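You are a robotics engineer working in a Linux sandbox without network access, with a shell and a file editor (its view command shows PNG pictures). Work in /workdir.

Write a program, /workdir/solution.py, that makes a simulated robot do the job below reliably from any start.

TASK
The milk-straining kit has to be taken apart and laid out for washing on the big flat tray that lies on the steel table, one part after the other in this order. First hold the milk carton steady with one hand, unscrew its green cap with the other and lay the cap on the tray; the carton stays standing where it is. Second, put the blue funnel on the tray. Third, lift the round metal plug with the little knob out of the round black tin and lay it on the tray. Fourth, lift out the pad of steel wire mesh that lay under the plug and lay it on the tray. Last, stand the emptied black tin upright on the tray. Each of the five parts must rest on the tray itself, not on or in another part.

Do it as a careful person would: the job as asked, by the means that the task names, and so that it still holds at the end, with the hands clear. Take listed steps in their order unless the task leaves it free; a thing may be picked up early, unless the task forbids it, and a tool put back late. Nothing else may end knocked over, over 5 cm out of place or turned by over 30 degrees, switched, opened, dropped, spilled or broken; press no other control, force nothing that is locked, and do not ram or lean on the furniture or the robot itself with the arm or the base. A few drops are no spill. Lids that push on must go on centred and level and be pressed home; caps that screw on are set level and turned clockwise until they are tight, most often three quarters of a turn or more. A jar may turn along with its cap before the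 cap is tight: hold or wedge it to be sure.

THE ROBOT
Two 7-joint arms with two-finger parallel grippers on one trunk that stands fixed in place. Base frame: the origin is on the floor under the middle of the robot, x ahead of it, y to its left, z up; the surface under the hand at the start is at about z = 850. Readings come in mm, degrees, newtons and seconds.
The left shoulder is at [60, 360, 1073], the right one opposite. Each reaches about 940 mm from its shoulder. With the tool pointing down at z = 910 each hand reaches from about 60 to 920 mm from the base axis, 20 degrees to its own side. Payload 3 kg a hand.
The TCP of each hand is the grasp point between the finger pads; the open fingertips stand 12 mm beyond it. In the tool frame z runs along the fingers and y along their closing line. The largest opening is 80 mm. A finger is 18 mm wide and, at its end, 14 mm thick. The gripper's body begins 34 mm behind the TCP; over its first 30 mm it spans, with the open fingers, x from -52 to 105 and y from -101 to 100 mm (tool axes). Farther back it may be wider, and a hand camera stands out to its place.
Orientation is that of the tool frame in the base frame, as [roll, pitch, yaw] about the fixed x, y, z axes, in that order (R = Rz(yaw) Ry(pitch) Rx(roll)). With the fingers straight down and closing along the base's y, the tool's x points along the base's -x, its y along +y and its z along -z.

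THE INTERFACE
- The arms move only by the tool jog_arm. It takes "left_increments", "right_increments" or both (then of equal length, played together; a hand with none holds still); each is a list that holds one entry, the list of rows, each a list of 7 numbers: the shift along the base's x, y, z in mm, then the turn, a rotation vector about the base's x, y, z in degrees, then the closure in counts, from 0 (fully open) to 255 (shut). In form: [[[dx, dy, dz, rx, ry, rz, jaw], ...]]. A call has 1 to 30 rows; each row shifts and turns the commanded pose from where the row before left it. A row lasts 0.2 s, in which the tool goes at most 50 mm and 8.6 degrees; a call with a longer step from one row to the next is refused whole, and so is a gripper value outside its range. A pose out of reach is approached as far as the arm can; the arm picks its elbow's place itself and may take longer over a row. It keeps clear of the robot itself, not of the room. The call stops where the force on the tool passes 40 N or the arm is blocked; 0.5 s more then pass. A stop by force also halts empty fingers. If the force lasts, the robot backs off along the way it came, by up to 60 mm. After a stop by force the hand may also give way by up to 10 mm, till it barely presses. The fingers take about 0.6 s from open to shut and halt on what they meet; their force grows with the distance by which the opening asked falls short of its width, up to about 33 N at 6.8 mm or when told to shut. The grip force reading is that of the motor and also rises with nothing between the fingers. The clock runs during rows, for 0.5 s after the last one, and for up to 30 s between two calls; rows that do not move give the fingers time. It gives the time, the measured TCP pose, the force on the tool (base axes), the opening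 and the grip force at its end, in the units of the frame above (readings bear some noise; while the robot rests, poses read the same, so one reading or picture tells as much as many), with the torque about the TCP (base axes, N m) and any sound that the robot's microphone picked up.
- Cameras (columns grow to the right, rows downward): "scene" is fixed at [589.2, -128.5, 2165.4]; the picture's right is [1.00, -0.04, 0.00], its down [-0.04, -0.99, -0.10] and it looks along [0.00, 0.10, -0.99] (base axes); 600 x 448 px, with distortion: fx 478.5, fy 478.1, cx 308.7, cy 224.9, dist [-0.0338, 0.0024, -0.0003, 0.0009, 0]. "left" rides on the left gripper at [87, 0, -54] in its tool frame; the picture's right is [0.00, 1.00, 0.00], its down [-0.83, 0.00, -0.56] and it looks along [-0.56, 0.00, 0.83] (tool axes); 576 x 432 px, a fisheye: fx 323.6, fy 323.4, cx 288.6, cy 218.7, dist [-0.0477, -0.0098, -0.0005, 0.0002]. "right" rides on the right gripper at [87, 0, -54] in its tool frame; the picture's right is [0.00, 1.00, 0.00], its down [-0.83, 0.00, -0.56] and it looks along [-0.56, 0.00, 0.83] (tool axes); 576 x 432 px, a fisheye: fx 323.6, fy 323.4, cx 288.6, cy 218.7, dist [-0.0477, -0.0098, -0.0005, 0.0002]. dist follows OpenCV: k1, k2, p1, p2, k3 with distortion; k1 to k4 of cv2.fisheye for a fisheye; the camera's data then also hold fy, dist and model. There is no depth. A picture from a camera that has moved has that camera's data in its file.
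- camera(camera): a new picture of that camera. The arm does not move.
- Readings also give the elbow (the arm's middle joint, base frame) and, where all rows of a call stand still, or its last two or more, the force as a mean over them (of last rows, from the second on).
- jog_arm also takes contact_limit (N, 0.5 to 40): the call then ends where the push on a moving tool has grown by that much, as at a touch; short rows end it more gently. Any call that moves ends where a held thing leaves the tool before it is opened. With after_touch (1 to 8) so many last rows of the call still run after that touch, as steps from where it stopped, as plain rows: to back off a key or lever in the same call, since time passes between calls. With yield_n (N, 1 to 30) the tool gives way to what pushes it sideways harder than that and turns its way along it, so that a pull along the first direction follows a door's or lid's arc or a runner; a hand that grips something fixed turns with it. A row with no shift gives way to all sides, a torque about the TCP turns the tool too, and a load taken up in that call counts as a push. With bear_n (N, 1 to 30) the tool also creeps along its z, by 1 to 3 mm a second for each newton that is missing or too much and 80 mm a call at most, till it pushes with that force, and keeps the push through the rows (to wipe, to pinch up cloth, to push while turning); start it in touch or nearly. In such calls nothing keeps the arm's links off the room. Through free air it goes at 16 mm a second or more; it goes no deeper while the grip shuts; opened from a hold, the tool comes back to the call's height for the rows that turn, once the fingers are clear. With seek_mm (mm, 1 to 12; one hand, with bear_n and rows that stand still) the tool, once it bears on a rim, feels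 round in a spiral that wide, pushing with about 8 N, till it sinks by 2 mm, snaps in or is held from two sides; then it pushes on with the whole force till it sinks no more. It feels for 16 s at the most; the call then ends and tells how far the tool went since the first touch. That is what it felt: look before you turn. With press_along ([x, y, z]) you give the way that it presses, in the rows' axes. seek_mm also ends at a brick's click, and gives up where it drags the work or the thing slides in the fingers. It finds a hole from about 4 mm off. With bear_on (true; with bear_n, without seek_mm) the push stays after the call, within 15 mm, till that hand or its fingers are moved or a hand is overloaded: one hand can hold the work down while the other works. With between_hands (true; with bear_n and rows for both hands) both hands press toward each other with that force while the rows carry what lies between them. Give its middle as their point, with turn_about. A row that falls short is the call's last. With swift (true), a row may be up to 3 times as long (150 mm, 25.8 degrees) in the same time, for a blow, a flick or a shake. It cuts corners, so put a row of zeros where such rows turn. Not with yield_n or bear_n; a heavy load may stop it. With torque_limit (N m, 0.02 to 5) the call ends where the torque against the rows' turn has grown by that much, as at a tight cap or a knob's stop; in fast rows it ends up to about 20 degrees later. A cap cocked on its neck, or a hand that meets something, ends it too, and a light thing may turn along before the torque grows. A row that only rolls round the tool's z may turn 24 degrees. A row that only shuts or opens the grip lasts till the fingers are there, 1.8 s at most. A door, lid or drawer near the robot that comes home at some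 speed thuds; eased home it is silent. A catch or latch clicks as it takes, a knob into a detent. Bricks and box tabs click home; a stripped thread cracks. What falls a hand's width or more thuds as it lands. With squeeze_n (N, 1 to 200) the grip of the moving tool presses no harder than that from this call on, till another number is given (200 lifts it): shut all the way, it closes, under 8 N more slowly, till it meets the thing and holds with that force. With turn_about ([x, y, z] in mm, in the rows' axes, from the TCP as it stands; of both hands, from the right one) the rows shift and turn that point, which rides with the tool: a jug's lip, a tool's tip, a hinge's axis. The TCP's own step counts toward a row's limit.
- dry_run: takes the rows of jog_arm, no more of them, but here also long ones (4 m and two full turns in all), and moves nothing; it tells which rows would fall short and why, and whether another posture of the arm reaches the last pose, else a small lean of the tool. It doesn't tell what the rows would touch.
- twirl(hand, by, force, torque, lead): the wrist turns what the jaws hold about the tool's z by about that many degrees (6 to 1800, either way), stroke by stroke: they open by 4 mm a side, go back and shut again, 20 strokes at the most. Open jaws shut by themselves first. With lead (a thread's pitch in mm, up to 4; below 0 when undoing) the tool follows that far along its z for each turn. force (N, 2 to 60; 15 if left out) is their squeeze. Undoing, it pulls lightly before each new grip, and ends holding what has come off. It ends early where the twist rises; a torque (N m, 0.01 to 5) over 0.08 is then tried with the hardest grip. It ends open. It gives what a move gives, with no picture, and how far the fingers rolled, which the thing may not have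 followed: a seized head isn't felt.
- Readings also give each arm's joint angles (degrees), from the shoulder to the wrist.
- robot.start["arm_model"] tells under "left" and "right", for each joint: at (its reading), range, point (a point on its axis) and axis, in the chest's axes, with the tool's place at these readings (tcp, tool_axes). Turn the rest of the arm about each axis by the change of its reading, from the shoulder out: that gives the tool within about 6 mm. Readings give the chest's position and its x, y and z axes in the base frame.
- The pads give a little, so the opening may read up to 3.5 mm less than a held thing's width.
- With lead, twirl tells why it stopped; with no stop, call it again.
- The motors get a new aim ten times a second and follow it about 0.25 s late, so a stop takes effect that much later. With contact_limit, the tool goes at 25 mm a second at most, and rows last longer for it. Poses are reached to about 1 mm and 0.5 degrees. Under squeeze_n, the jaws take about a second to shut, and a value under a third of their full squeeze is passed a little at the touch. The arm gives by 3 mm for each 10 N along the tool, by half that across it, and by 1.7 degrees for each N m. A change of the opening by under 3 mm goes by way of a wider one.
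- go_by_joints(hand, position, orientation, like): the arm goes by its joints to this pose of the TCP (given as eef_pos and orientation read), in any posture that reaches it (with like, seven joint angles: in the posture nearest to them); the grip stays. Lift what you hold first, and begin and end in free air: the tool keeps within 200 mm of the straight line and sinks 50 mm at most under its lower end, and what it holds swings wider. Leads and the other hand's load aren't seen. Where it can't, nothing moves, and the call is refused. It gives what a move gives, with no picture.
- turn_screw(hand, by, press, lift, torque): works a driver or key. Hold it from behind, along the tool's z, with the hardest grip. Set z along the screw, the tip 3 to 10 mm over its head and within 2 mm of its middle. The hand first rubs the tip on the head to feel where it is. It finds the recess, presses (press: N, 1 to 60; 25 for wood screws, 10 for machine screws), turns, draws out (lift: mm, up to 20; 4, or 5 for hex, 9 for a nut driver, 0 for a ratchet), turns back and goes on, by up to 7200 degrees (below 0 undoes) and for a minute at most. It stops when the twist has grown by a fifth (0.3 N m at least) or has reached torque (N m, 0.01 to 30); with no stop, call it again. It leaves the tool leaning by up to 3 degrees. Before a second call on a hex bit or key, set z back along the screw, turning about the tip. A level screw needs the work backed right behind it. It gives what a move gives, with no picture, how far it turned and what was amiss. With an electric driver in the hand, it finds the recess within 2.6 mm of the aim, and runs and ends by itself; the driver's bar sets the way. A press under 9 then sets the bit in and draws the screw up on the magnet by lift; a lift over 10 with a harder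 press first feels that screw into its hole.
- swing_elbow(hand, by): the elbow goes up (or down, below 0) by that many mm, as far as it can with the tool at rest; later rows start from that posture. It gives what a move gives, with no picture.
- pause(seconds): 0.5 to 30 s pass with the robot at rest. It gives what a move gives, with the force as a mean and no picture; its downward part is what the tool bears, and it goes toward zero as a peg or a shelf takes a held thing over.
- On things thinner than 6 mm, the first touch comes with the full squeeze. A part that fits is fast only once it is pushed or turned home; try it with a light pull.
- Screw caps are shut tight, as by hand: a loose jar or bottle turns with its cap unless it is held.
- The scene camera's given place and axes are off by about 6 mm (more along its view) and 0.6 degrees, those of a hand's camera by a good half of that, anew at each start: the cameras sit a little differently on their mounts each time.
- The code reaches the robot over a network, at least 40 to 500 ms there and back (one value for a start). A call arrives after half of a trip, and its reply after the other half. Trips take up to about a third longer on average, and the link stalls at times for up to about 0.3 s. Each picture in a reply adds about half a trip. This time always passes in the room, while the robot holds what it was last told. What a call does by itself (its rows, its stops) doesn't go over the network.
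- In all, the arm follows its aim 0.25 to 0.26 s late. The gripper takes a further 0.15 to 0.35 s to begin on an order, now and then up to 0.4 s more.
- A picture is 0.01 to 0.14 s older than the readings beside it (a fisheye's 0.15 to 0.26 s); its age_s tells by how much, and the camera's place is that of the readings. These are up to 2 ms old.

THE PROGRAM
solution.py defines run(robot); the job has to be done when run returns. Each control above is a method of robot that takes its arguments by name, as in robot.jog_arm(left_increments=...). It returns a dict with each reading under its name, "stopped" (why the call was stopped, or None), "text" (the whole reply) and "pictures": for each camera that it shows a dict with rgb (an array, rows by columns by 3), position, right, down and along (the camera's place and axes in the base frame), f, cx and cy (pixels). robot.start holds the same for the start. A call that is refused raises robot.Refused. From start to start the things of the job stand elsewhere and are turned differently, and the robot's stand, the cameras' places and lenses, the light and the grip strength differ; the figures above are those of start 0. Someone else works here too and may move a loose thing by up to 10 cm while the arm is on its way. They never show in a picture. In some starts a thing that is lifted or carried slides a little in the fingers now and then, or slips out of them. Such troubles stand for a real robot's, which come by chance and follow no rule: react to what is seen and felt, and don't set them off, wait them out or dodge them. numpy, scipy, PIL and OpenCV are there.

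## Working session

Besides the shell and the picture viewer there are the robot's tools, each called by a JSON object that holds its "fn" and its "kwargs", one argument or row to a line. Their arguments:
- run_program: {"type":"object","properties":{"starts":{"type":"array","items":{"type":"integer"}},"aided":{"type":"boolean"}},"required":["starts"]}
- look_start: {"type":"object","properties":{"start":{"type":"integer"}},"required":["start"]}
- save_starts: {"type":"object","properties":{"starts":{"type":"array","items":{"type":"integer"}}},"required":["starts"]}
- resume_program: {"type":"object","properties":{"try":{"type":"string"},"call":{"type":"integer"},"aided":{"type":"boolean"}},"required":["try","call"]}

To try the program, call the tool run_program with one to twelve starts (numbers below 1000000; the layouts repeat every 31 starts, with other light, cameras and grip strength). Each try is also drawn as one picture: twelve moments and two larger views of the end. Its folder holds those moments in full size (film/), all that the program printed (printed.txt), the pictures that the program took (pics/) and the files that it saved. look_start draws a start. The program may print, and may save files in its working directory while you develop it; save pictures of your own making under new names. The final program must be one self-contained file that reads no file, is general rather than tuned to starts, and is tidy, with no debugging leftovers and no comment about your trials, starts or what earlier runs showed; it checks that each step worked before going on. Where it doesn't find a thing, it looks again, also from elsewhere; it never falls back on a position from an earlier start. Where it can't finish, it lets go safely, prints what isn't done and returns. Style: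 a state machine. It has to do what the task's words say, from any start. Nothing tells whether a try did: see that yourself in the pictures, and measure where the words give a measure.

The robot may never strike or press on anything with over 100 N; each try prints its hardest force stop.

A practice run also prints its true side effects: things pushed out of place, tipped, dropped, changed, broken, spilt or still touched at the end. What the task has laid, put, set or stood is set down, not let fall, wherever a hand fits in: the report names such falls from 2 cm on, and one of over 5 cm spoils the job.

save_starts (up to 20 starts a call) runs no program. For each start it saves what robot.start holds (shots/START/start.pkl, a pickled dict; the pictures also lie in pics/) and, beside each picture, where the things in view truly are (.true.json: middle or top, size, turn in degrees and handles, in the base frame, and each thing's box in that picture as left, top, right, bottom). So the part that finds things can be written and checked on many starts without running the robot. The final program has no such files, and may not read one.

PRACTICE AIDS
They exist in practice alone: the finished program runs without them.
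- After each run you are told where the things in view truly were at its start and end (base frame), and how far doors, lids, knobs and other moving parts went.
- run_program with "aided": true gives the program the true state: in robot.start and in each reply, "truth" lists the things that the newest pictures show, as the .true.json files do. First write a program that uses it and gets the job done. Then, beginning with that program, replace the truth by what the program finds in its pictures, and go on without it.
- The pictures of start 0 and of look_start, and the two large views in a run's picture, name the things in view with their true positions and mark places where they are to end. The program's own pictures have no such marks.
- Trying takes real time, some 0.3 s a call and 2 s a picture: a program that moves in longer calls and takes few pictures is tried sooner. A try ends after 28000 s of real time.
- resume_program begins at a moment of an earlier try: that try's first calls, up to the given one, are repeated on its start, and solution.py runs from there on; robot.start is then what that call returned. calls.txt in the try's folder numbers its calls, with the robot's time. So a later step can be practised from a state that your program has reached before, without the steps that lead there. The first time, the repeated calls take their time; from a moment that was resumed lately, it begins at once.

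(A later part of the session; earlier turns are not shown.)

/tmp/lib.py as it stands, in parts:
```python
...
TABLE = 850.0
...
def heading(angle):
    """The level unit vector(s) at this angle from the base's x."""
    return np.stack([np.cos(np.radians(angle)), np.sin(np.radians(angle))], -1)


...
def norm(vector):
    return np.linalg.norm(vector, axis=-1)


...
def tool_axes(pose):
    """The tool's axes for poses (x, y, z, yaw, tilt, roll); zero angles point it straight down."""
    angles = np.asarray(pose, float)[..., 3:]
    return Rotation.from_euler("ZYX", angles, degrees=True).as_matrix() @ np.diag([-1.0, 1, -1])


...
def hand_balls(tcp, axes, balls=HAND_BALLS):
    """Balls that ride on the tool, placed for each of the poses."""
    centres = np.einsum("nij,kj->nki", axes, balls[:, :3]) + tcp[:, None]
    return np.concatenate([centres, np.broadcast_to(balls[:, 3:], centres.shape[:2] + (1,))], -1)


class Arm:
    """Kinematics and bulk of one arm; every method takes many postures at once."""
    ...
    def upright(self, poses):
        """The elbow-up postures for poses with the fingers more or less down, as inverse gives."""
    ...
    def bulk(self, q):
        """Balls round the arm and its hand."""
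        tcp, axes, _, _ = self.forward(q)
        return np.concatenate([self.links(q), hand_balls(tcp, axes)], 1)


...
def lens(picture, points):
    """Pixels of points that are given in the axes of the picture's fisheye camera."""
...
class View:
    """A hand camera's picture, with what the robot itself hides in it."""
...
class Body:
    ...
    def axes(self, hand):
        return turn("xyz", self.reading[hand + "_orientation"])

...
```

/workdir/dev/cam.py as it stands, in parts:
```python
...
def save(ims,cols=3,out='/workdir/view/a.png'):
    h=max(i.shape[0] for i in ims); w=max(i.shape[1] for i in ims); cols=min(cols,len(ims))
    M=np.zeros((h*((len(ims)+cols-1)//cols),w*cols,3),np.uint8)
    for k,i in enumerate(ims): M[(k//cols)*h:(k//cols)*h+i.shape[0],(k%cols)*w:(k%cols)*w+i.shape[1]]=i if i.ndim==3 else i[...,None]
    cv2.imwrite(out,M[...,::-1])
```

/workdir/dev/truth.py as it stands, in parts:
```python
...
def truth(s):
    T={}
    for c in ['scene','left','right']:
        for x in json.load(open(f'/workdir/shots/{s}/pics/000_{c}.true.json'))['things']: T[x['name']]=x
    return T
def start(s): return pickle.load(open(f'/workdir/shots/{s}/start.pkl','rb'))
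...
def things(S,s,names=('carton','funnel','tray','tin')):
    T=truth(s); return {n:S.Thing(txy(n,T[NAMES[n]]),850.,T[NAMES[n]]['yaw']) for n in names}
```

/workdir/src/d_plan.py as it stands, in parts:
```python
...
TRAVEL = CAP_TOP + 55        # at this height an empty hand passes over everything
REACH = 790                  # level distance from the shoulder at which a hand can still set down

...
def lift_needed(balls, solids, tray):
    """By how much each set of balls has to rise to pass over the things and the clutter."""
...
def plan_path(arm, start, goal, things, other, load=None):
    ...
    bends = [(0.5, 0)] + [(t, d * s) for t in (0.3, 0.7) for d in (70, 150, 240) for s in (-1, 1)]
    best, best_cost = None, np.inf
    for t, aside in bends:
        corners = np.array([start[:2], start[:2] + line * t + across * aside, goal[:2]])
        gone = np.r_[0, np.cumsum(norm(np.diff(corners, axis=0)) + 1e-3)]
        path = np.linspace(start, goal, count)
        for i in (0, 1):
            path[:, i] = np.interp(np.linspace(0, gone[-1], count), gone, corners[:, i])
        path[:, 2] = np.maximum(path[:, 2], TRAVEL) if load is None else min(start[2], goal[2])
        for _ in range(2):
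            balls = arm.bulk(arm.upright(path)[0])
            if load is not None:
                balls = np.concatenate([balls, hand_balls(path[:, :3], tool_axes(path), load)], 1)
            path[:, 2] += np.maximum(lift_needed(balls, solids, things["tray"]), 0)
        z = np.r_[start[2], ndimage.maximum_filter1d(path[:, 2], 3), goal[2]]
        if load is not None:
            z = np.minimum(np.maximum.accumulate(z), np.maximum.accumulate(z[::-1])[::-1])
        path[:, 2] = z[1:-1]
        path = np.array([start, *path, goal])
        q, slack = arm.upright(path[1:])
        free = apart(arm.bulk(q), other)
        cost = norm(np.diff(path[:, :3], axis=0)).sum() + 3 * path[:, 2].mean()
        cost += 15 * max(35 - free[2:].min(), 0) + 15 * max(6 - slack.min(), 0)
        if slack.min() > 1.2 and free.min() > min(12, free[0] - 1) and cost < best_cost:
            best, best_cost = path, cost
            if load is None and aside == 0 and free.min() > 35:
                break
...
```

```bash
cd /workdir && cat src/e_body.py src/f_job.py dev/hook.py build.sh
```

```text
# ---------------------------------------------------------------------------- motions

class Slipped(Trouble):
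    """The held part has left the fingers."""


def closure(opening):
    return float(np.clip(255 * (1 - opening / 80), 0, 255))


class Body:
    """The robot's readings, pictures and plain motions."""

    def __init__(self, robot):
        self.robot, self.reading = robot, robot.start
        self.arms = {hand: Arm(robot.start, hand) for hand in HANDS}
        self.jaw = {hand: 0.0 for hand in HANDS}
        self.errors = {hand: None for hand in HANDS}
        self.gains = {}

    def tcp(self, hand):
        return np.array(self.reading[hand + "_eef_pos"])

    def axes(self, hand):
        return turn("xyz", self.reading[hand + "_orientation"])

    def joints(self, hand):
        return np.array(self.reading[hand + "_joint angles"])

    def opening(self, hand):
        return self.reading[hand + "_grip_width"]

    def pose(self, hand):
        """The pose as tool_axes takes it, with the yaw counted on as the wrist is wound."""
        angles = Rotation.from_matrix(self.axes(hand) @ np.diag([-1.0, 1, -1])).as_euler("ZYX", degrees=True)
        q = self.joints(hand)
        wound = SIDE[hand] * (q[0] + q[2] - q[6])
        angles[0] = wound + wrap(angles[0] - wound)
        return np.r_[self.tcp(hand), angles]

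    def other(self, hand):
        """The bulk of the arm that is not this hand's."""
        return self.arms[OTHER[hand]].bulk(self.joints(OTHER[hand]))[0]

    def view(self, hand, picture=None):
        """A new picture; the first one with open fingers also sets the camera's place and colours."""
        picture = picture or self.robot.camera(camera=hand)["pictures"][hand]
        if self.errors[hand] is None and self.opening(hand) > 78:
            self.errors[hand] = mount_error(picture)
        error = np.zeros(3) if self.errors[hand] is None else self.errors[hand]
        if hand not in self.gains:
            self.gains[hand] = grey_gains(View(picture, error, 1, self.opening(hand), self.other(hand)))
        return View(picture, error, self.gains[hand], self.opening(hand), self.other(hand))

    def call(self, control, **arguments):
        """Run a control and keep its readings; tells why it was stopped, if it was."""
        try:
            self.reading = getattr(self.robot, control)(**arguments)
        except self.robot.Refused as refusal:
            raise Trouble(f"{control} was refused: {refusal}") from None
        return self.reading["stopped"]

    def jog(self, hand, places, frames, **limits):
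        """One row to each place and frame in turn; tells whether a touch ended it."""
        places, frames = np.array([self.tcp(hand), *places]), np.array([self.axes(hand), *frames])
        twists = Rotation.from_matrix(frames[1:] @ frames[:-1].transpose(0, 2, 1)).as_rotvec(degrees=True)
        rows = np.c_[np.diff(places, axis=0), twists, np.full(len(twists), self.jaw[hand])].tolist()
        for first in range(0, len(rows), 30):
            stopped = self.call("jog_arm", **{hand + "_increments": [rows[first:first + 30]]}, **limits)
            if stopped and "left the tool" in stopped:
                raise Slipped(f"the part slipped from the {hand} hand")
            if stopped and "as much as was asked" in stopped:
                return True
            if stopped:
                raise Trouble(f"the {hand} arm was stopped: {stopped}")
        if norm(self.tcp(hand) - places[-1]) > 10:
            raise Trouble(f"the {hand} arm fell short")
        return False

    def follow(self, hand, path, step=42):
        """Go through the poses, starting and ending gently, and come to rest."""
        path = np.array([self.pose(hand), *path])
        change = np.diff(path, axis=0)
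        rows = np.r_[0, np.cumsum(np.maximum(norm(change[:, :3]) / step, norm(change[:, 3:]) / 7.5) + 1e-6)]
        speeds = np.r_[0.5, np.ones(int(rows[-1])), 0.5, 0.15, 0, 0]
        ticks = np.cumsum(speeds) / speeds.sum() * rows[-1]
        poses = np.stack([np.interp(ticks, rows, column) for column in path.T], 1)
        self.jog(hand, poses[:, :3], tool_axes(poses))

    def slide(self, hand, place, axes=None, step=20, touch=None):
        """Go straight to a place; with touch (N), tells whether something was met on the way."""
        ends = np.array([self.axes(hand), self.axes(hand) if axes is None else axes])
        twist = Rotation.from_matrix(ends[1] @ ends[0].T).as_rotvec(degrees=True)
        count = int(max(norm(place - self.tcp(hand)) / step, norm(twist) / 4)) + 1
        share = np.r_[np.arange(1, count + 1) / count, 1][:, None]
        frames = Rotation.from_rotvec(share * twist, degrees=True).as_matrix() @ ends[0]
        limits = {"contact_limit": touch} if touch else {}
        return self.jog(hand, self.tcp(hand) + share * (place - self.tcp(hand)), frames, **limits)

    def feel(self, hand, place, axes=None, step=4, touch=3):
        """Slide until something is met; a touch counts only if a second push gets no farther."""
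        while self.slide(hand, place, axes, step, touch):
            met = self.tcp(hand)
            if norm(place - met) < 2:
                return False
            probe = met + (place - met) * min(1, 5 / norm(place - met))
            if self.slide(hand, probe, axes, 1, touch) and norm(self.tcp(hand) - met) < 3:
                self.slide(hand, met, axes)
                return True
        return False

    def rise(self, hand, by, step=20):
        self.slide(hand, self.tcp(hand) + [0, 0, by], step=step)

    def grip(self, hand, opening, squeeze=200):
        """Open or shut the fingers; gives the opening that they came to."""
        self.jaw[hand] = closure(opening)
        rows = [[0, 0, 0, 0, 0, 0, self.jaw[hand]]] * (4 if squeeze < 8 else 1)
        self.call("jog_arm", **{hand + "_increments": [rows]}, squeeze_n=squeeze)
        return self.opening(hand)

    def swing(self, hand, postures):
        """Go through the postures by the joints."""
        for q, tcp, axes in zip(postures, *self.arms[hand].forward(postures)[:2]):
            angles = Rotation.from_matrix(axes @ turn("y", 1e-3)).as_euler("xyz", degrees=True)
            stopped = self.call("go_by_joints", hand=hand, position=tcp.tolist(),
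                                orientation=angles.tolist(), like=q.tolist())
            if stopped:
                raise Trouble(f"the {hand} arm was stopped: {stopped}")


# ---------------------------------------------------------------------------- the job

PARKED = {hand: np.array([380, -SIDE[hand] * 520, 1300, SIDE[hand] * 30, 0, 0.0]) for hand in HANDS}
LOOKOUTS = [(330, 230, 1330, 0, 0), (420, 200, 1330, 0, 30), (560, 210, 1280, 0, 0), (330, 330, 1250, -35, 10)]
TRUSTED = {"carton": 0.3, "cap": 0.3, "funnel": 0.35, "plug": 0.25, "pad": 0.25, "tin": 0.35, "tray": 0.35}

Load = namedtuple("Load", "hand part offset balls")


class Job:
    """The state machine: each state is a method that returns the next state."""

    def __init__(self, robot):
        self.body = Body(robot)
        self.arms = self.body.arms
        self.things = {}         # where everything rests, as last seen
        self.done = []           # the parts that lie on the tray
        self.hold = None         # set while a hand is at the carton
        self.load = None         # set while a part is in a hand

    @property
    def part(self):
        return next((part for part in PARTS if part not in self.done), None)

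    def run(self):
        state, troubles = self.survey, 0
        while state:
            try:
                state = state()
            except Trouble as trouble:
                print(f"{state.__name__} ({self.part}): {trouble}")
                troubles += 1
                state = None

    # ---- moving about

    def travel(self, hand, goal):
        load = self.load.balls if self.load and self.load.hand == hand else None
        path = plan_path(self.arms[hand], self.body.pose(hand), goal, self.things, self.body.other(hand), load)
        if path is None:
            raise Trouble(f"no clear way for the {hand} hand")
        self.body.follow(hand, path, 42 if load is None else 28)

    def park(self, hand):
        if norm(self.body.tcp(hand) - PARKED[hand][:3]) > 20:
            self.travel(hand, PARKED[hand])

    def swing(self, hand, goal):
        way = plan_swing(self.arms[hand], self.body.joints(hand), goal, blocks(self.things), self.body.other(hand))
        if way is None:
            raise Trouble(f"no clear way for the {hand} arm")
        self.body.swing(hand, way)

    # ---- looking

    def look_at(self, hand, name):
        """A picture from above the place where the thing was last seen."""
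        thing = self.things[name]
        target = np.r_[thing.xy, thing.z + LOOKS[name][2]]
        pose = plan_look(self.arms[hand], target, 1250 if name == "carton" else 1200,
                         self.body.pose(hand), blocks(self.things), self.body.other(hand))
        if pose is None:
            raise Trouble(f"the {hand} hand has no view of the {name}")
        self.travel(hand, pose)
        return self.body.view(hand)

    def note(self, name, found):
        """Keep a fit if it is good; gives how far the thing is from where it was thought to be."""
        if found.score < TRUSTED[name]:
            return None
        before = self.things.get(name, found.thing)
        self.things[name] = found.thing
        return norm(found.thing.xy - before.xy)

    def spot(self, view, name, reach=115):
        return self.note(name, refine(view, name, self.things[name], reach))

    # ---- states

    def survey(self):
        """Find the tray, the carton, the funnel and the tin."""
        for hand in HANDS:
            self.body.view(hand, self.body.robot.start["pictures"][hand])
        views = []
        for x, y, z, yaw, tilt in LOOKOUTS:
            for hand in HANDS:
                self.body.follow(hand, [[x, -SIDE[hand] * y, z, -SIDE[hand] * yaw, tilt, 0]])
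            views += [self.body.view(hand) for hand in HANDS]
            self.note("tray", search_tray(views))
            for name in ("carton", "funnel", "tin"):
                self.note(name, max((search(view, name) for view in views), key=lambda f: f.score))
            if len(self.things) == 4:
                return self.reach_carton
        raise Trouble("not everything was found")

    def reach_carton(self):
        """Bring one hand to the side of the carton."""
        turner = OTHER[plan_holds(self.arms, self.things)[0].hand]
        self.park(OTHER[turner])
        view = self.look_at(turner, "carton")
        if self.spot(view, "carton") is None:
            raise Trouble("the carton is not where it was")
        for name in ("funnel", "tin"):
            self.spot(view, name)
        self.park(turner)
        for hold in plan_holds(self.arms, self.things):
            if hold.score < 5:
                break
            arm = self.arms[hold.hand]
            for height in (TRAVEL + 40, TRAVEL + 90, TRAVEL + 150):
                q, slack = arm.inverse(np.r_[hold.back[:2], height], hold.axes, hold.joints)
                way = plan_swing(arm, self.body.joints(hold.hand), q[0], blocks(self.things),
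                                 self.body.other(hold.hand))
                if slack[0] > 2 and way is not None:
                    self.hold = hold
                    self.body.swing(hold.hand, way)
                    if self.body.feel(hold.hand, hold.back, hold.axes, step=10, touch=5):
                        raise Trouble("something is in the way beside the carton")
                    return self.hold_carton
        raise Trouble("no way to hold the carton")

    def hold_carton(self):
        """See from above that the carton is still there, then close the fingers on it."""
        hand, before = self.hold.hand, self.things["carton"]
        moved = self.spot(self.look_at(OTHER[hand], "carton"), "carton")
        carton = self.things["carton"]
        twist = wrap(carton.yaw - before.yaw, 180)
        if moved is None or moved > 12 or abs(twist) > 5:
            raise Trouble("the carton has moved")
        shift, axes = np.r_[carton.xy - before.xy, 0], turn("z", twist) @ self.hold.axes
        self.hold = self.hold._replace(back=self.hold.back + shift, axes=axes)
        self.body.slide(hand, self.hold.back, axes)
        if self.body.feel(hand, self.hold.tcp + shift, axes, step=3, touch=2):
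            raise Trouble("the fingers met the carton on the way in")
        if not 54 < self.body.grip(hand, 0, squeeze=25) < 66:
            raise Trouble("the fingers did not close on the carton")
        return self.unscrew

    def unscrew(self):
        """Turn the cap off the held carton and lift it clear."""
        hand = OTHER[self.hold.hand]
        if self.spot(self.body.view(hand), "carton", 20) is None:
            raise Trouble("the held carton is not seen")
        xy = self.things["carton"].xy
        yaws = yaws_for(self.arms[hand], xy)[1:-1]
        pose = np.r_[xy, CAP_GRIP, min(yaws, key=lambda yaw: abs(yaw - self.body.pose(hand)[3])), 0, 0]
        self.body.jaw[hand] = closure(GRIPS["cap"].opening)
        self.travel(hand, pose + [0, 0, 55, 0, 0, 0])
        self.body.slide(hand, pose[:3] + [0, 0, 18], tool_axes(pose))
        if self.body.feel(hand, pose[:3], tool_axes(pose)):
            raise Trouble("the fingers met something over the cap")
        for _ in range(3):
            stopped = self.body.call("twirl", hand=hand, by=-720, force=30, torque=1.0, lead=-3)
            if stopped and "come off" in stopped:
                break
        else:
            raise Trouble("the cap did not come off")
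        self.body.jaw[hand] = closure(0)
        self.things["cap"] = Thing(self.body.tcp(hand)[:2], self.body.tcp(hand)[2] - 13)
        self.take_up(hand, "cap", 30)
        return self.place

    def take_up(self, hand, part, by):
        """Lift the gripped part and make sure that it has come along."""
        pose, thing = self.body.pose(hand), self.things.pop(part)
        foot = np.r_[thing.xy, thing.z]
        self.load = Load(hand, part, (foot - pose[:3]) @ turn("z", pose[3]), load_balls(part, foot, pose))
        self.body.rise(hand, by, step=10)
        self.check_load()

    def check_load(self):
        if self.body.opening(self.load.hand) < GRIPS[self.load.part].least:
            raise Slipped(f"the {self.load.part} is no longer in the hand")

    def leave_carton(self):
        """Open the holding hand and take it away."""
        hand, arm = self.hold.hand, self.arms[self.hold.hand]
        self.body.grip(hand, 80)
        self.body.slide(hand, self.hold.back, self.hold.axes, step=10)
        if not self.load:
            self.park(OTHER[hand])
        home = arm.upright(PARKED[hand])[0][0]
        for height in (TRAVEL + 40, TRAVEL + 90, TRAVEL + 150):
            self.body.slide(hand, np.r_[self.hold.back[:2], height], step=30)
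            way = plan_swing(arm, self.body.joints(hand), home, blocks(self.things), self.body.other(hand))
            if way is not None:
                self.body.swing(hand, way)
                self.hold = None
                return
        raise Trouble("no way back from the carton")

    def hands_for_layout(self, hand):
        """Which hands can bring each part that is still to go on the tray."""
        hands = {self.part: [hand]}
        for part in PARTS:
            if part not in self.done and part != self.part:
                hands[part] = able_hands(self.arms, self.things.get(part, self.things["tin"]))
        return hands

    def choose_grasp(self, hands=HANDS):
        """The hand and pose that suit the part and its way to the tray best."""
        options = []
        for hand in hands:
            other = self.arms[OTHER[hand]]
            idle = other.bulk(other.upright(PARKED[OTHER[hand]])[0])[0]
            pose, score = plan_grasp(self.arms[hand], self.part, self.things, self.body.pose(hand), idle)
            if score >= 0:
                crowding = plan_layout(self.arms, self.things, self.hands_for_layout(hand), [])[1]
                far = norm(pose[:2] - self.arms[hand].shoulder)
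                options.append((score - 8 * crowding - 0.02 * far, hand, pose))
        if not options:
            raise Trouble(f"neither hand can get at the {self.part}")
        return max(options, key=lambda option: option[0])[1:]

    def pick(self):
        """Look at the next part, grip it and lift it."""
        part, grip = self.part, GRIPS[self.part]
        if part not in self.things:
            self.things[part] = Thing(self.things["tin"].xy, FLOOR + 35 * (part == "plug"))
        hand, _ = self.choose_grasp()
        self.park(OTHER[hand])
        self.body.jaw[hand] = closure(80)
        view = self.look_at(hand, part)
        for name in ("carton", "tin"):
            self.spot(view, name)
        if self.spot(view, part) is None:
            raise Trouble(f"the {part} is not where it was")
        _, pose = self.choose_grasp([hand])
        hover = np.r_[pose[:2], max(pose[2] + 50, TABLE + 115), pose[3:]]
        self.travel(hand, hover)
        view, before = self.body.view(hand), self.things[part]
        moved = self.spot(view, part, 30)
        if moved is None or moved > 12:
            raise Trouble(f"the {part} has moved")
        pose[:2] += self.things[part].xy - before.xy
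        self.body.jaw[hand] = closure(grip.opening)
        self.body.slide(hand, np.r_[pose[:2], hover[2] - 12], tool_axes(pose), step=4)
        if self.body.feel(hand, pose[:3], tool_axes(pose)) and self.body.tcp(hand)[2] > pose[2] + 10:
            raise Trouble(f"the fingers met something over the {part}")
        if not grip.least < self.body.grip(hand, 0, grip.squeeze) < grip.most:
            raise Trouble(f"the fingers did not close on the {part}")
        self.take_up(hand, part, 25)
        return self.place

    def plan_setdown(self):
        """A pose in which the load rests on a free spot of the tray, and the way to just over it."""
        hand, arm, barred = self.load.hand, self.arms[self.load.hand], []
        now, other = self.body.pose(hand), self.body.other(hand)
        solids = blocks({n: t for n, t in self.things.items() if n != "tray"})
        for _ in range(12):
            spots, crowding = plan_layout(self.arms, self.things, self.hands_for_layout(hand), barred)
            if crowding > 60:
                break
            spot = np.r_[spots[self.part], FLOOR]
            poses = np.array([[*(spot - turn("z", yaw) @ self.load.offset), yaw, *np.round(now[4:] / 5) * 5]
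                              for yaw in yaws_for(arm, spot[:2])])
            rooms = room(arm, poses, solids, other)
            scores = np.minimum(rooms, 40) - 0.05 * np.abs(poses[:, 3] - now[3])
            scores -= 0.3 * np.maximum(norm(poses[:, :2] - arm.shoulder) - 740, 0)
            for i in np.argsort(-scores)[:3]:
                over = poses[i] + [0, 0, 30, 0, 0, 0]
                path = plan_path(arm, now, over, self.things, other, self.load.balls) if rooms[i] > 12 else None
                if path is not None:
                    return poses[i], path
            barred.append(spot[:2])
        raise Trouble(f"no spot on the tray for the {self.part}")

    def place(self):
        """Carry the load to the tray and set it down."""
        hand, part = self.load.hand, self.load.part
        pose, path = self.plan_setdown()
        self.body.follow(hand, path, step=28)
        self.check_load()
        landed = self.body.feel(hand, pose[:3] - [0, 0, 0 if part == "pad" else 8], tool_axes(pose),
                                step=2, touch=6 if part == "tin" else 2.5)
        self.check_load()
        if not landed and part != "pad":
            raise Trouble(f"the {part} did not touch the tray")
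        self.body.grip(hand, min(self.body.opening(hand) + 30, 80))
        self.things[part] = Thing((pose[:3] + turn("z", pose[3]) @ self.load.offset)[:2], FLOOR)
        self.load = None
        self.body.rise(hand, 60)
        return lambda: self.confirm(hand)

    def confirm(self, hand):
        """See that the part lies on the tray."""
        self.body.grip(hand, 80)
        self.spot(self.body.view(hand), self.part, 25)
        self.done.append(self.part)
        if self.hold:
            self.leave_carton()
        return self.pick if self.part else self.finish

    def finish(self):
        for hand in HANDS:
            self.park(hand)
        for hand in HANDS:
            self.body.view(hand)


def run(robot):
    Job(robot).run()


# ======================= development logging =======================
import pickle as _pk, time as _time
np.set_printoptions(precision=1,suppress=True,linewidth=170)
_N={'carton':'long life milk carton','funnel':'funnel','tray':'baking tray','tin':'cake tin','plug':'plug','pad':'steel scourer','cap':'lid'}
_T={}; _C={'n':0,'job':None}
def _truth(rep):
    for t in (rep.get('truth') or []):
        for k,v in _N.items():
            if t['name']==v:
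                o=_T.get(k); j=_C['job']
                held=j and j.load and j.load.part==k
                if o and not held and np.linalg.norm(np.subtract(o['centre'],t['centre']))>3: print('   TRUTH moved',k,o['centre'],'->',t['centre'],'yaw',t['yaw'],'tilt',t['tilt'])
                _T[k]=t
def _txy(n):
    t=_T[n]; xy=np.array(t['centre'][:2],float)
    return xy-10*heading(t['yaw']) if n=='funnel' and t['tilt']<20 else xy
class _Rob:
    def __init__(s,r): s.r=r; s.start=r.start; s.Refused=r.Refused; _truth(r.start)
    def __getattr__(s,name):
        def f(**kw):
            _C['n']+=1
            rep=getattr(s.r,name)(**kw); _truth(rep)
            if name!='camera':
                h=kw.get('hand') or ('left' if 'left_increments' in kw else 'right')
                rows=kw.get(h+'_increments',[[]])[0]
                odd=[l[:170] for l in rep['text'].split('\n') if not l.startswith(('left_','right_','chest','t:','stopped','left joints allow','right joints allow'))]
                print(f"  {_C['n']} t={rep['t']} {name[:3]}{len(rows)} {h[0]}",np.array(rep[h+'_eef_pos']),'F',np.array(rep[h+'_contact_force']),'w',rep[h+'_grip_width'],rep[h+'_grip_force'],'q',np.round(rep[h+'_joint angles']).astype(int),(rep['stopped'] or '')[:90],odd or '')
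            return rep
        return f
_view=Body.view
def _v(s,hand,picture=None):
    v=_view(s,hand,picture); j=_C['job']
    _pk.dump(dict(pic=v.picture,error=s.errors[hand],gains=s.gains[hand],opening=s.opening(hand),hiding=v.hiding,truth=dict(_T),part=j.part,state=_C.get('state'),hand=hand,
        things={k:(t.xy,t.z,t.yaw,t.lying) for k,t in j.things.items()}),open(f"v{_C['n']:03d}_{hand[0]}_{_C.get('state')}_{j.part}.pkl",'wb'))
    return v
Body.view=_v
_note=Job.note
def _n(s,name,found):
    if found.thing is None: print('     see',name,'none')
    else: print(f'     see {name} {found.score:.2f} seen {found.seen:.2f}',found.thing.xy,f'z {found.thing.z:.0f} yaw {found.thing.yaw:.1f}','lying'*found.thing.lying,*(('err',found.thing.xy-_txy(name),f"{wrap(found.thing.yaw-_T[name]['yaw'],180):.1f}"*(name in('tray','carton'))) if name in _T else ()))
    return _note(s,name,found)
Job.note=_n
def _wrapstate(name):
    f=getattr(Job,name)
    def g(s,*a,**k):
        _C['state']=name; print('STATE',name,s.part,f'cpu {_time.process_time():.0f}'); return f(s,*a,**k)
    g.__name__=name; setattr(Job,name,g)
for _s in ('survey','reach_carton','hold_carton','unscrew','pick','place','confirm','finish','leave_carton','recover','find','inspect','give_up','release_carton'):
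    if hasattr(Job,_s): _wrapstate(_s)
_run=run
def run(robot):
    init=Job.__init__
    def i(s,r): init(s,r); _C['job']=s
    Job.__init__=i; _run(_Rob(robot)); print('END',_C['job'].done)
#!/bin/bash
cd /workdir; cat src/[a-f]_*.py > /tmp/lib.py
if [ "$1" = final ]; then cp /tmp/lib.py solution.py; else cat /tmp/lib.py dev/hook.py > solution.py; fi
python3 -m py_compile solution.py; rm -rf __pycache__
```

```bash
cd /workdir && cat dev/truth.py dev/t_hold.py dev/mont.py && ./build.sh && cat > dev/t_reach.py <<'E'
import sys; sys.path[:0]=['/tmp','dev']
from lib import *; import truth
S=truth.start(0); arm=Arm(S,'right')
print(arm.low,arm.high)
for tilt in (0,-15,-30):
  print('tilt',tilt)
  for z in (870,900,950,1000,1050,1110,1200,1300):
    rs=np.arange(200,1000,5); P=np.array([[*(arm.shoulder+r*heading(15)),z,15,tilt,0] for r in rs])
    q,s=arm.upright(P); ok=rs[s>1.2]; ok6=rs[s>6]; print(z,ok.min(),ok.max(),ok6.min(),ok6.max(),np.round(q[s>1.2][-1]))
E
python3 dev/t_reach.py
```

```text
import json,pickle,numpy as np
NAMES={'carton':'long life milk carton','funnel':'funnel','tray':'baking tray','tin':'cake tin','plug':'plug','pad':'steel scourer','cap':'lid'}
def truth(s):
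    T={}
    for c in ['scene','left','right']:
        for x in json.load(open(f'/workdir/shots/{s}/pics/000_{c}.true.json'))['things']: T[x['name']]=x
    return T
def start(s): return pickle.load(open(f'/workdir/shots/{s}/start.pkl','rb'))
def txy(n,t):
    xy=np.array(t['centre'][:2],float)
    if n=='funnel' and t['tilt']<20: xy=xy-10*np.array([np.cos(np.radians(t['yaw'])),np.sin(np.radians(t['yaw']))])
    return xy
def things(S,s,names=('carton','funnel','tray','tin')):
    T=truth(s); return {n:S.Thing(txy(n,T[NAMES[n]]),850.,T[NAMES[n]]['yaw']) for n in names}
import sys,time; sys.path[:0]=['/workdir/dev','/tmp']
import lib as S, numpy as np
from truth import *
np.set_printoptions(precision=0,suppress=True,linewidth=170)
for s in range(31):
    st=start(s); arms={h:S.Arm(st,h) for h in S.HANDS}; th=things(S,s); t=time.time()
    H=S.plan_holds(arms,th); h=H[0]
    print(s,th['carton'].xy,th['carton'].yaw,f'{time.time()-t:.1f}s',h.hand,round(h.score),'head',round(float(S.bearing(h.axes[:,2]))),h.tcp[2],h.joints,[(x.hand[0],round(x.score)) for x in H[1:7]])
import sys,pickle,numpy as np
from PIL import Image, ImageDraw
def mont(files,out,cols=3,scale=1.0):
    ims=[]
    for f in files:
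        im=Image.fromarray(pickle.load(open(f,'rb'))[0]['rgb']) if f.endswith('.pkl') else Image.open(f).convert('RGB')
        im=im.resize((int(im.width*scale),int(im.height*scale)),Image.LANCZOS)
        ImageDraw.Draw(im).text((3,3),'/'.join(f.split('/')[-3:]),fill=(255,255,0)); ims.append(im)
    w=max(i.width for i in ims); h=max(i.height for i in ims)
    cols=min(cols,len(ims))
    M=Image.new('RGB',(w*cols,h*((len(ims)+cols-1)//cols)))
    for i,im in enumerate(ims): M.paste(im,((i%cols)*w,(i//cols)*h))
    M.save(out)
if __name__=='__main__':
    mont(sys.argv[3:],'/workdir/view/a.png',int(sys.argv[1]),float(sys.argv[2]))
[-164.  -99. -164.    6. -164.  -33. -209.] [164.  99. 164. 174. 164. 179. 119.]
tilt 0
870 310 805 335 805 [15. 70.  0. 36. -0. 74. -0.]
900 305 805 335 805 [15. 68.  0. 34. -0. 77. -0.]
950 295 800 320 800 [15. 63.  0. 36. -0. 80. -0.]
1000 265 795 300 795 [15. 64.  0. 27. -0. 88. -0.]
1050 210 785 255 785 [15. 61. -0. 27.  0. 93. -0.]
1110 200 765 200 765 [15. 55.  0. 27. -0. 98. -0.]
1200 200 725 200 725 [ 15.  47.   0.  29.  -0. 105.  -0.]
1300 200 660 200 660 [ 15.  34.   0.  34.  -0. 112.  -0.]
tilt -15
870 360 855 385 855 [15. 72.  0. 36. -0. 56. -0.]
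900 360 860 390 860 [15. 75. -0. 27.  0. 63. -0.]
950 355 855 380 855 [15. 68.  0. 33. -0. 65. -0.]
1000 335 850 365 850 [15. 65.  0. 30. -0. 70. -0.]
1050 295 840 335 840 [15. 59.  0. 33. -0. 72. -0.]
1110 200 825 265 825 [15. 56.  0. 30. -0. 79. -0.]
1200 200 790 200 790 [15. 48.  0. 31. -0. 86. -0.]
1300 200 735 200 735 [15. 41. -0. 27.  0. 97. -0.]
tilt -30
870 390 895 420 895 [15. 78.  0. 33. -0. 40. -0.]
900 400 900 425 900 [15. 78. -0. 27.  0. 45. -0.]
950 400 900 430 900 [15. 74. -0. 27.  0. 49. -0.]
1000 395 895 420 895 [15. 66.  0. 34. -0. 50. -0.]
1050 370 890 400 890 [15. 65.  0. 30. -0. 55. -0.]
1110 320 880 360 880 [15. 62. -0. 27.  0. 62. -0.]
1200 200 850 200 850 [15. 54.  0. 27. -0. 69. -0.]
1300 200 800 200 800 [15. 42.  0. 33. -0. 75. -0.]
```

View /workdir/start0/pics/000_scene.png

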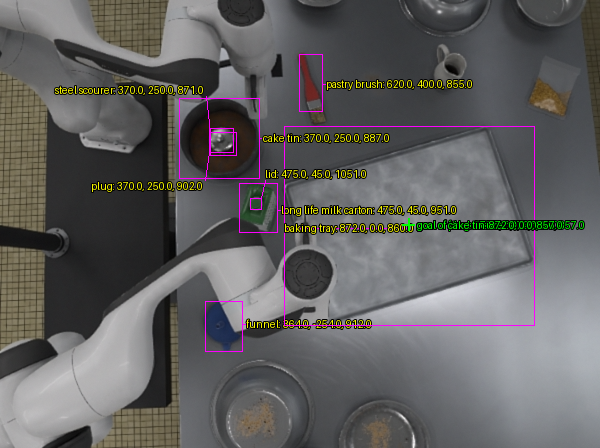

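```bash
cd /workdir && python3 - <<'E'
import re
p='src/d_plan.py'; s=open(p).read()
old=s[s.index("        path[:, 2] = np.maximum(path[:, 2], TRAVEL) if load is None"):s.index("        path = np.array([start, *path, goal])")]
new='''        ceiling = np.interp(norm(path[:, :2] - arm.shoulder), *CEILING)
        cruise = np.minimum(np.maximum(path[:, 2], TRAVEL), ceiling) if load is None else 0
        path[:, 2] = min(start[2], goal[2], TABLE + 150)
        for _ in range(2):
            balls = arm.bulk(arm.upright(path)[0])
            if load is not None:
                balls = np.concatenate([balls, hand_balls(path[:, :3], tool_axes(path), load)], 1)
            path[:, 2] += np.maximum(lift_needed(balls, solids, things["tray"]), 0)
        z = np.r_[start[2], np.maximum(ndimage.maximum_filter1d(path[:, 2], 3), cruise), goal[2]]
        path[:, 2] = np.minimum(np.maximum.accumulate(z), np.maximum.accumulate(z[::-1])[::-1])[1:-1]
'''
s=s.replace(old,new)
s=s.replace('''REACH = 790 ''','''CEILING = ([590, 640, 705, 745, 770, 790], [1360, 1300, 1200, 1110, 1040, 950])    # by level reach
REACH = 785 ''')
open(p,'w').write(s)
E
./build.sh
```

```text
(no output)
```

{"fn": "run_program", "kwargs": {
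  "starts": [0],
  "aided": true
}}

```text
start 0: the program ran to its end; ended at 155 s after 61 calls; force stops 0; side effects: none; picture: runs/009_start0/film.png
truly, at the start (base frame, mm): long life milk carton middle [475.0, 45.0, 951.0], turned 71.0 degrees; funnel middle [364.0, -254.0, 912.0], turned -91.0 degrees; baking tray middle [872.0, 0.0, 860.0], turned 14.0 degrees; plug middle [370.0, 250.0, 902.0], turned -90.0 degrees; steel scourer middle [370.0, 250.0, 871.0], turned -90.0 degrees; cake tin middle [370.0, 250.0, 887.0], turned -90.0 degrees; lid middle [475.0, 45.0, 1051.0], turned 71.0 degrees; pastry brush middle [620.0, 400.0, 855.0], turned -78.0 degrees
truly, at the end (base frame, mm): long life milk carton middle [475.0, 45.0, 951.0], turned 71.0 degrees; funnel middle [793.0, -123.0, 916.0], turned -93.0 degrees; baking tray middle [872.0, 0.0, 860.0], turned 14.0 degrees; plug middle [370.0, 250.0, 902.0], turned -90.0 degrees; steel scourer middle [370.0, 250.0, 871.0], turned -90.0 degrees; cake tin middle [370.0, 250.0, 887.0], turned -90.0 degrees; pastry brush middle [620.0, 400.0, 855.0], turned -78.0 degrees
ee carton 0.12 seen 0.58 [377.9  -6.6] z 850 yaw 87.5  err [-97.1 -51.6] 16.5
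     see tin 0.46 seen 0.49 [376.7 227.7] z 850 yaw 0.0  err [  6.7 -22.3] 
     see funnel 0.62 seen 1.00 [ 362.9 -245.3] z 850 yaw 0.0  err [-1.3 -1.3] 
  44 t=121.4 jog10 r [ 364.1 -245.1 1002.7] F [ 0.9 -0.5  0.6] w 79.9 0.2 q [-14 -43  36 162  28  58 -37]  
     see funnel 0.55 seen 1.00 [ 362.8 -244.8] z 850 yaw 0.0  err [-1.4 -0.8] 
  46 t=123.3 jog5 r [ 362.8 -244.6  990.5] F [0.3 0.2 0.2] w 60.0 0.1 q [-14 -42  37 163  29  56 -37]  
  47 t=126.2 jog11 r [ 361.7 -245.1  950.8] F [-0.6 -0.8  0.6] w 60.0 0.0 q [-14 -36  41 166  32  48 -38]  
  48 t=128.4 jog1 r [ 361.7 -245.2  950.9] F [-0.4 -0.7  0.1] w 16.4 23.4 q [-14 -36  41 166  32  48 -38]  
  49 t=129.8 jog4 r [ 362.  -244.7  976. ] F [-0.6  0.  -0.7] w 16.4 24.0 q [-14 -40  38 164  30  53 -38]  
STATE place funnel cpu 9
  50 t=136.2 jog25 r [ 790.7 -114.3  984.6] F [ 0.2 -0.5 -0.6] w 16.4 24.1 q [  0  54  35  56 -29  77  -4]  
  51 t=140.1 jog20 r [ 792.1 -113.7  954.6] F [ 0.4 -1.   0.8] w 16.4 23.7 q [  0  55  34  59 -29  74  -4] stopped in row 17 (right hand): the force on the tool changed by as much as was asked; the 
  52 t=141.5 jog7 r [ 791.7 -113.3  954.7] F [-0.6 -0.9  0. ] w 16.4 23.6 q [  0  55  34  59 -29  74  -4] stopped in row 4 (right hand): the force on the tool changed by as much as was asked; the  
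  53 t=142.6 jog2 r [ 791.6 -114.5  954.8] F [-0.4  0.4 -0.9] w 16.4 23.4 q [ -1  55  34  59 -29  74  -4]  
  54 t=143.8 jog1 r [ 791.6 -114.5  954.9] F [0.  0.  0.2] w 46.5 0.1 q [ -1  55  34  59 -29  74  -4]  
  55 t=145.4 jog5 r [ 792.2 -113.6 1014.2] F [ 0.3 -0.1  0.1] w 46.5 0.0 q [  1  53  34  52 -27  81  -5]  
STATE confirm funnel cpu 10
  56 t=147.0 jog1 r [ 792.2 -113.7 1014.2] F [-0.5  0.2 -0.1] w 79.7 0.1 q [  1  53  34  52 -27  81  -5]  
     see funnel 0.51 seen 1.00 [ 792.9 -113.8] z 854 yaw 0.0  err [-0.7 -0.8] 
STATE pick plug cpu 10
  58 t=151.7 jog17 r [ 442.9  230.1 1122.9] F [0.3 0.7 0. ] w 79.7 0.0 q [ 33  46  39  50 -11 100  62]  
     see carton 0.36 seen 1.00 [474.5  39.1] z 850 yaw 72.0  err [-0.5 -5.9] 1.0
     see tin 0.73 seen 1.00 [369.3 248.9] z 850 yaw 0.0  err [-0.7 -1.1] 
     see plug 0.62 seen 1.00 [369. 249.] z 889 yaw 0.0  err [-1. -1.] 
  60 t=155.1 jog10 r [367.1 249.9 965.5] F [-0.2 -0.4  0.9] w 79.7 0.0 q [ 33  35  37  92 -23  61  74]  
     see plug 0.25 seen 1.00 [364.9 248.8] z 889 yaw 0.0  err [-5.1 -1.2] 
pick (plug): the plug has moved
END ['cap', 'funnel']
```

```bash
cd /workdir && sed -i "s/pickle.load(open(f,'rb'))\[0\]\['rgb'\]/pickle.load(open(f,'rb'))['pic']['rgb']/" dev/mont.py && ls runs/009_start0/*.pkl && grep -n "CEILING" src/d_plan.py | head -3 && python3 dev/mont.py 2 1.2 $(ls runs/009_start0/v*.pkl | tail -4)
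```

```text
runs/009_start0/v000_l_survey_cap.pkl
runs/009_start0/v000_r_survey_cap.pkl
runs/009_start0/v003_l_survey_cap.pkl
runs/009_start0/v004_r_survey_cap.pkl
runs/009_start0/v007_r_reach_carton_cap.pkl
runs/009_start0/v015_r_hold_carton_cap.pkl
runs/009_start0/v019_r_unscrew_cap.pkl
runs/009_start0/v032_r_confirm_cap.pkl
runs/009_start0/v043_r_pick_funnel.pkl
runs/009_start0/v045_r_pick_funnel.pkl
runs/009_start0/v057_r_confirm_funnel.pkl
runs/009_start0/v059_r_pick_plug.pkl
runs/009_start0/v061_r_pick_plug.pkl
13:CEILING = ([590, 640, 705, 745, 770, 790], [1360, 1300, 1200, 1110, 1040, 950])    # by level reach
124:        ceiling = np.interp(norm(path[:, :2] - arm.shoulder), *CEILING)
```

View /workdir/view/a.png

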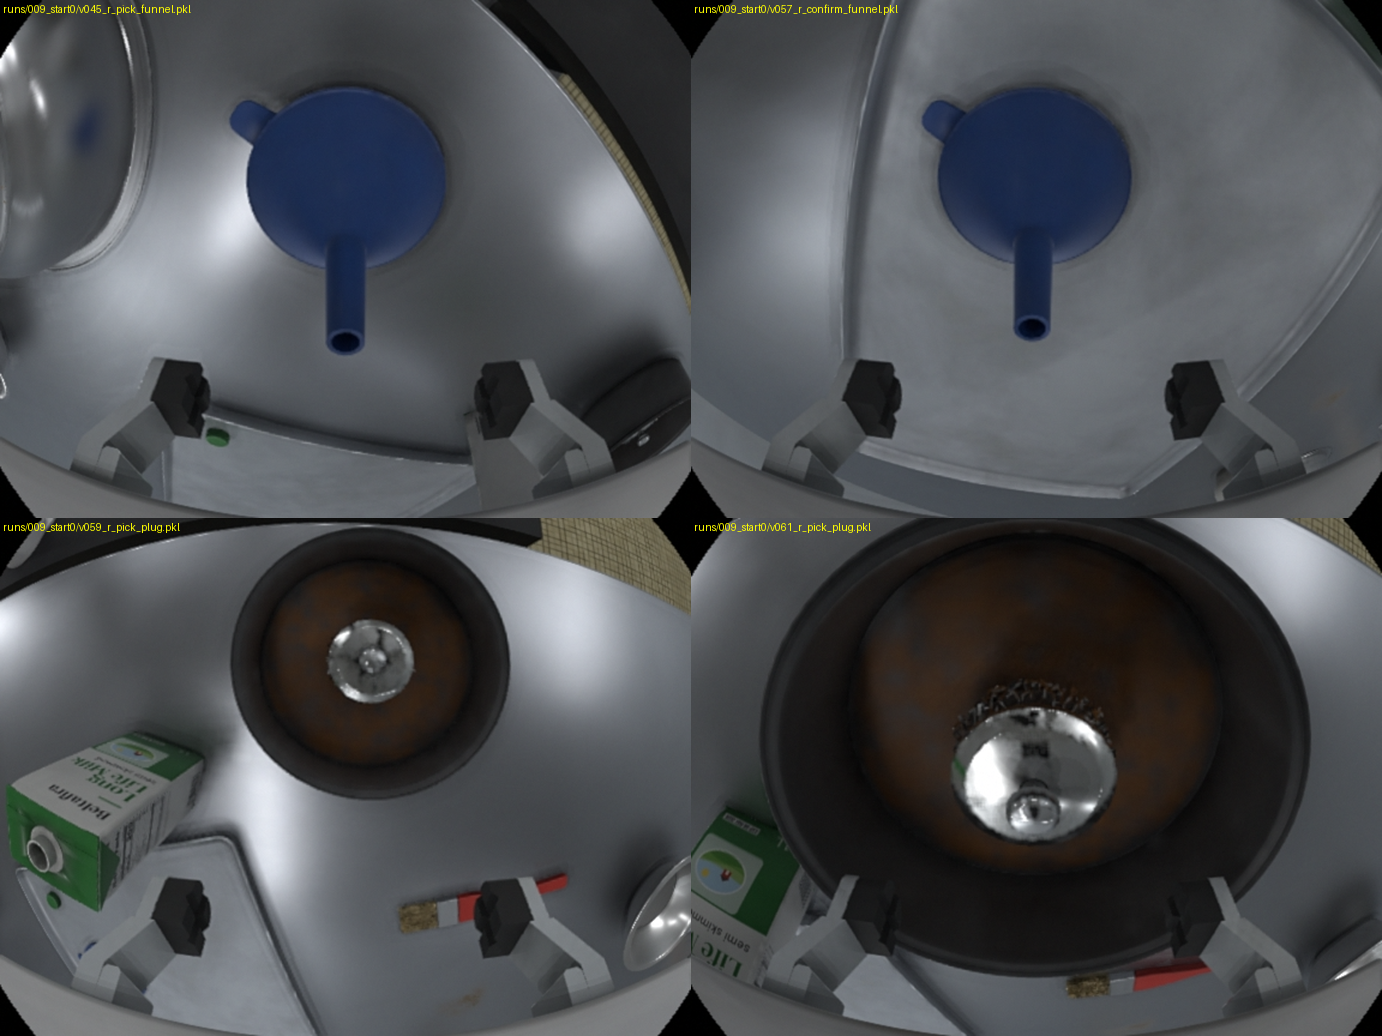

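```bash
cd /workdir && cat > dev/ov.py <<'E'
import sys,pickle; sys.path[:0]=['/tmp','/workdir/dev']
import lib as S, numpy as np, cv2
from truth import txy
from PIL import Image, ImageDraw
def load(f):
    d=pickle.load(open(f,'rb')); d['view']=S.View(d['pic'],np.zeros(3) if d['error'] is None else d['error'],d['gains'],d['opening'],d['hiding']); return d
def px(v,P): return S.lens(v.picture,(np.asarray(P,float)-v.eye)@v.axes.T)
def ring(xy,r,z): return np.c_[S.heading(np.arange(0,361,5))*r+xy,np.full(73,z)]
def draw(v,curves,box=None,scale=3,gain=1.0):
    im=Image.fromarray(np.uint8(np.clip(v.picture['rgb']*gain,0,255)))
    if box is None:
        p=np.concatenate([px(v,c) for c in curves]); box=(*(p.min(0)-15).astype(int),*(p.max(0)+15).astype(int))
    im=im.crop(box); scale=scale or 600/max(im.size); im=im.resize((int(im.width*scale),int(im.height*scale)),Image.BICUBIC); D=ImageDraw.Draw(im)
    for i,c in enumerate(curves):
        for x,y in (px(v,c)-box[:2]+.5)*scale: D.ellipse((x-1,y-1,x+1,y+1),fill=[(255,255,0),(255,0,255),(0,255,255),(255,0,0),(0,255,0)][i%5])
    return im
def show(ims,cols=3):
    w=max(i.width for i in ims); h=max(i.height for i in ims); cols=min(cols,len(ims))
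    M=Image.new('RGB',(w*cols,h*((len(ims)+cols-1)//cols)))
    for i,im in enumerate(ims): M.paste(im,((i%cols)*w,(i//cols)*h))
    M.save('/workdir/view/a.png')
E
cat > /tmp/t.py <<'E'
import sys; sys.path[:0]=['/workdir/dev']
from ov import *
ims=[]
for f in ['v059_r_pick_plug','v061_r_pick_plug']:
    d=load(f'/workdir/runs/009_start0/{f}.pkl'); v=d['view']; T=d['truth']; xy=np.array(T['plug']['centre'][:2])
    print(T['plug'],T['pad'],T['tin'])
    ims.append(draw(v,[ring(xy,34,890),ring(xy,9,907),ring(xy,36,872)],scale=0,gain=1.3))
    ims.append(draw(v,[ring(xy,103,925),ring(xy,97,854)],scale=0,gain=2))
show(ims,2)
E
python3 /tmp/t.py
```

```text
{'name': 'plug', 'centre': [370.0, 250.0, 902.0], 'size': [68.0, 68.0, 27.0], 'yaw': -90.0, 'tilt': 0, 'foot_top_z': [889.0, 916.0], 'handles': [[370.0, 250.0, 911.0]]} {'name': 'steel scourer', 'centre': [370.0, 250.0, 871.0], 'size': [74.0, 74.0, 35.0], 'yaw': -90.0, 'tilt': 0, 'foot_top_z': [854.0, 889.0]} {'name': 'cake tin', 'centre': [370.0, 250.0, 887.0], 'size': [210.0, 207.0, 75.0], 'yaw': -90.0, 'tilt': 0, 'foot_top_z': [850.0, 925.0]}
{'name': 'plug', 'centre': [370.0, 250.0, 902.0], 'size': [68.0, 68.0, 27.0], 'yaw': -90.0, 'tilt': 0, 'foot_top_z': [889.0, 916.0], 'handles': [[370.0, 250.0, 911.0]]} {'name': 'steel scourer', 'centre': [370.0, 250.0, 871.0], 'size': [74.0, 74.0, 35.0], 'yaw': -90.0, 'tilt': 0, 'foot_top_z': [854.0, 889.0]} {'name': 'cake tin', 'centre': [370.0, 250.0, 887.0], 'size': [210.0, 207.0, 75.0], 'yaw': -90.0, 'tilt': 0, 'foot_top_z': [850.0, 925.0]}
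```

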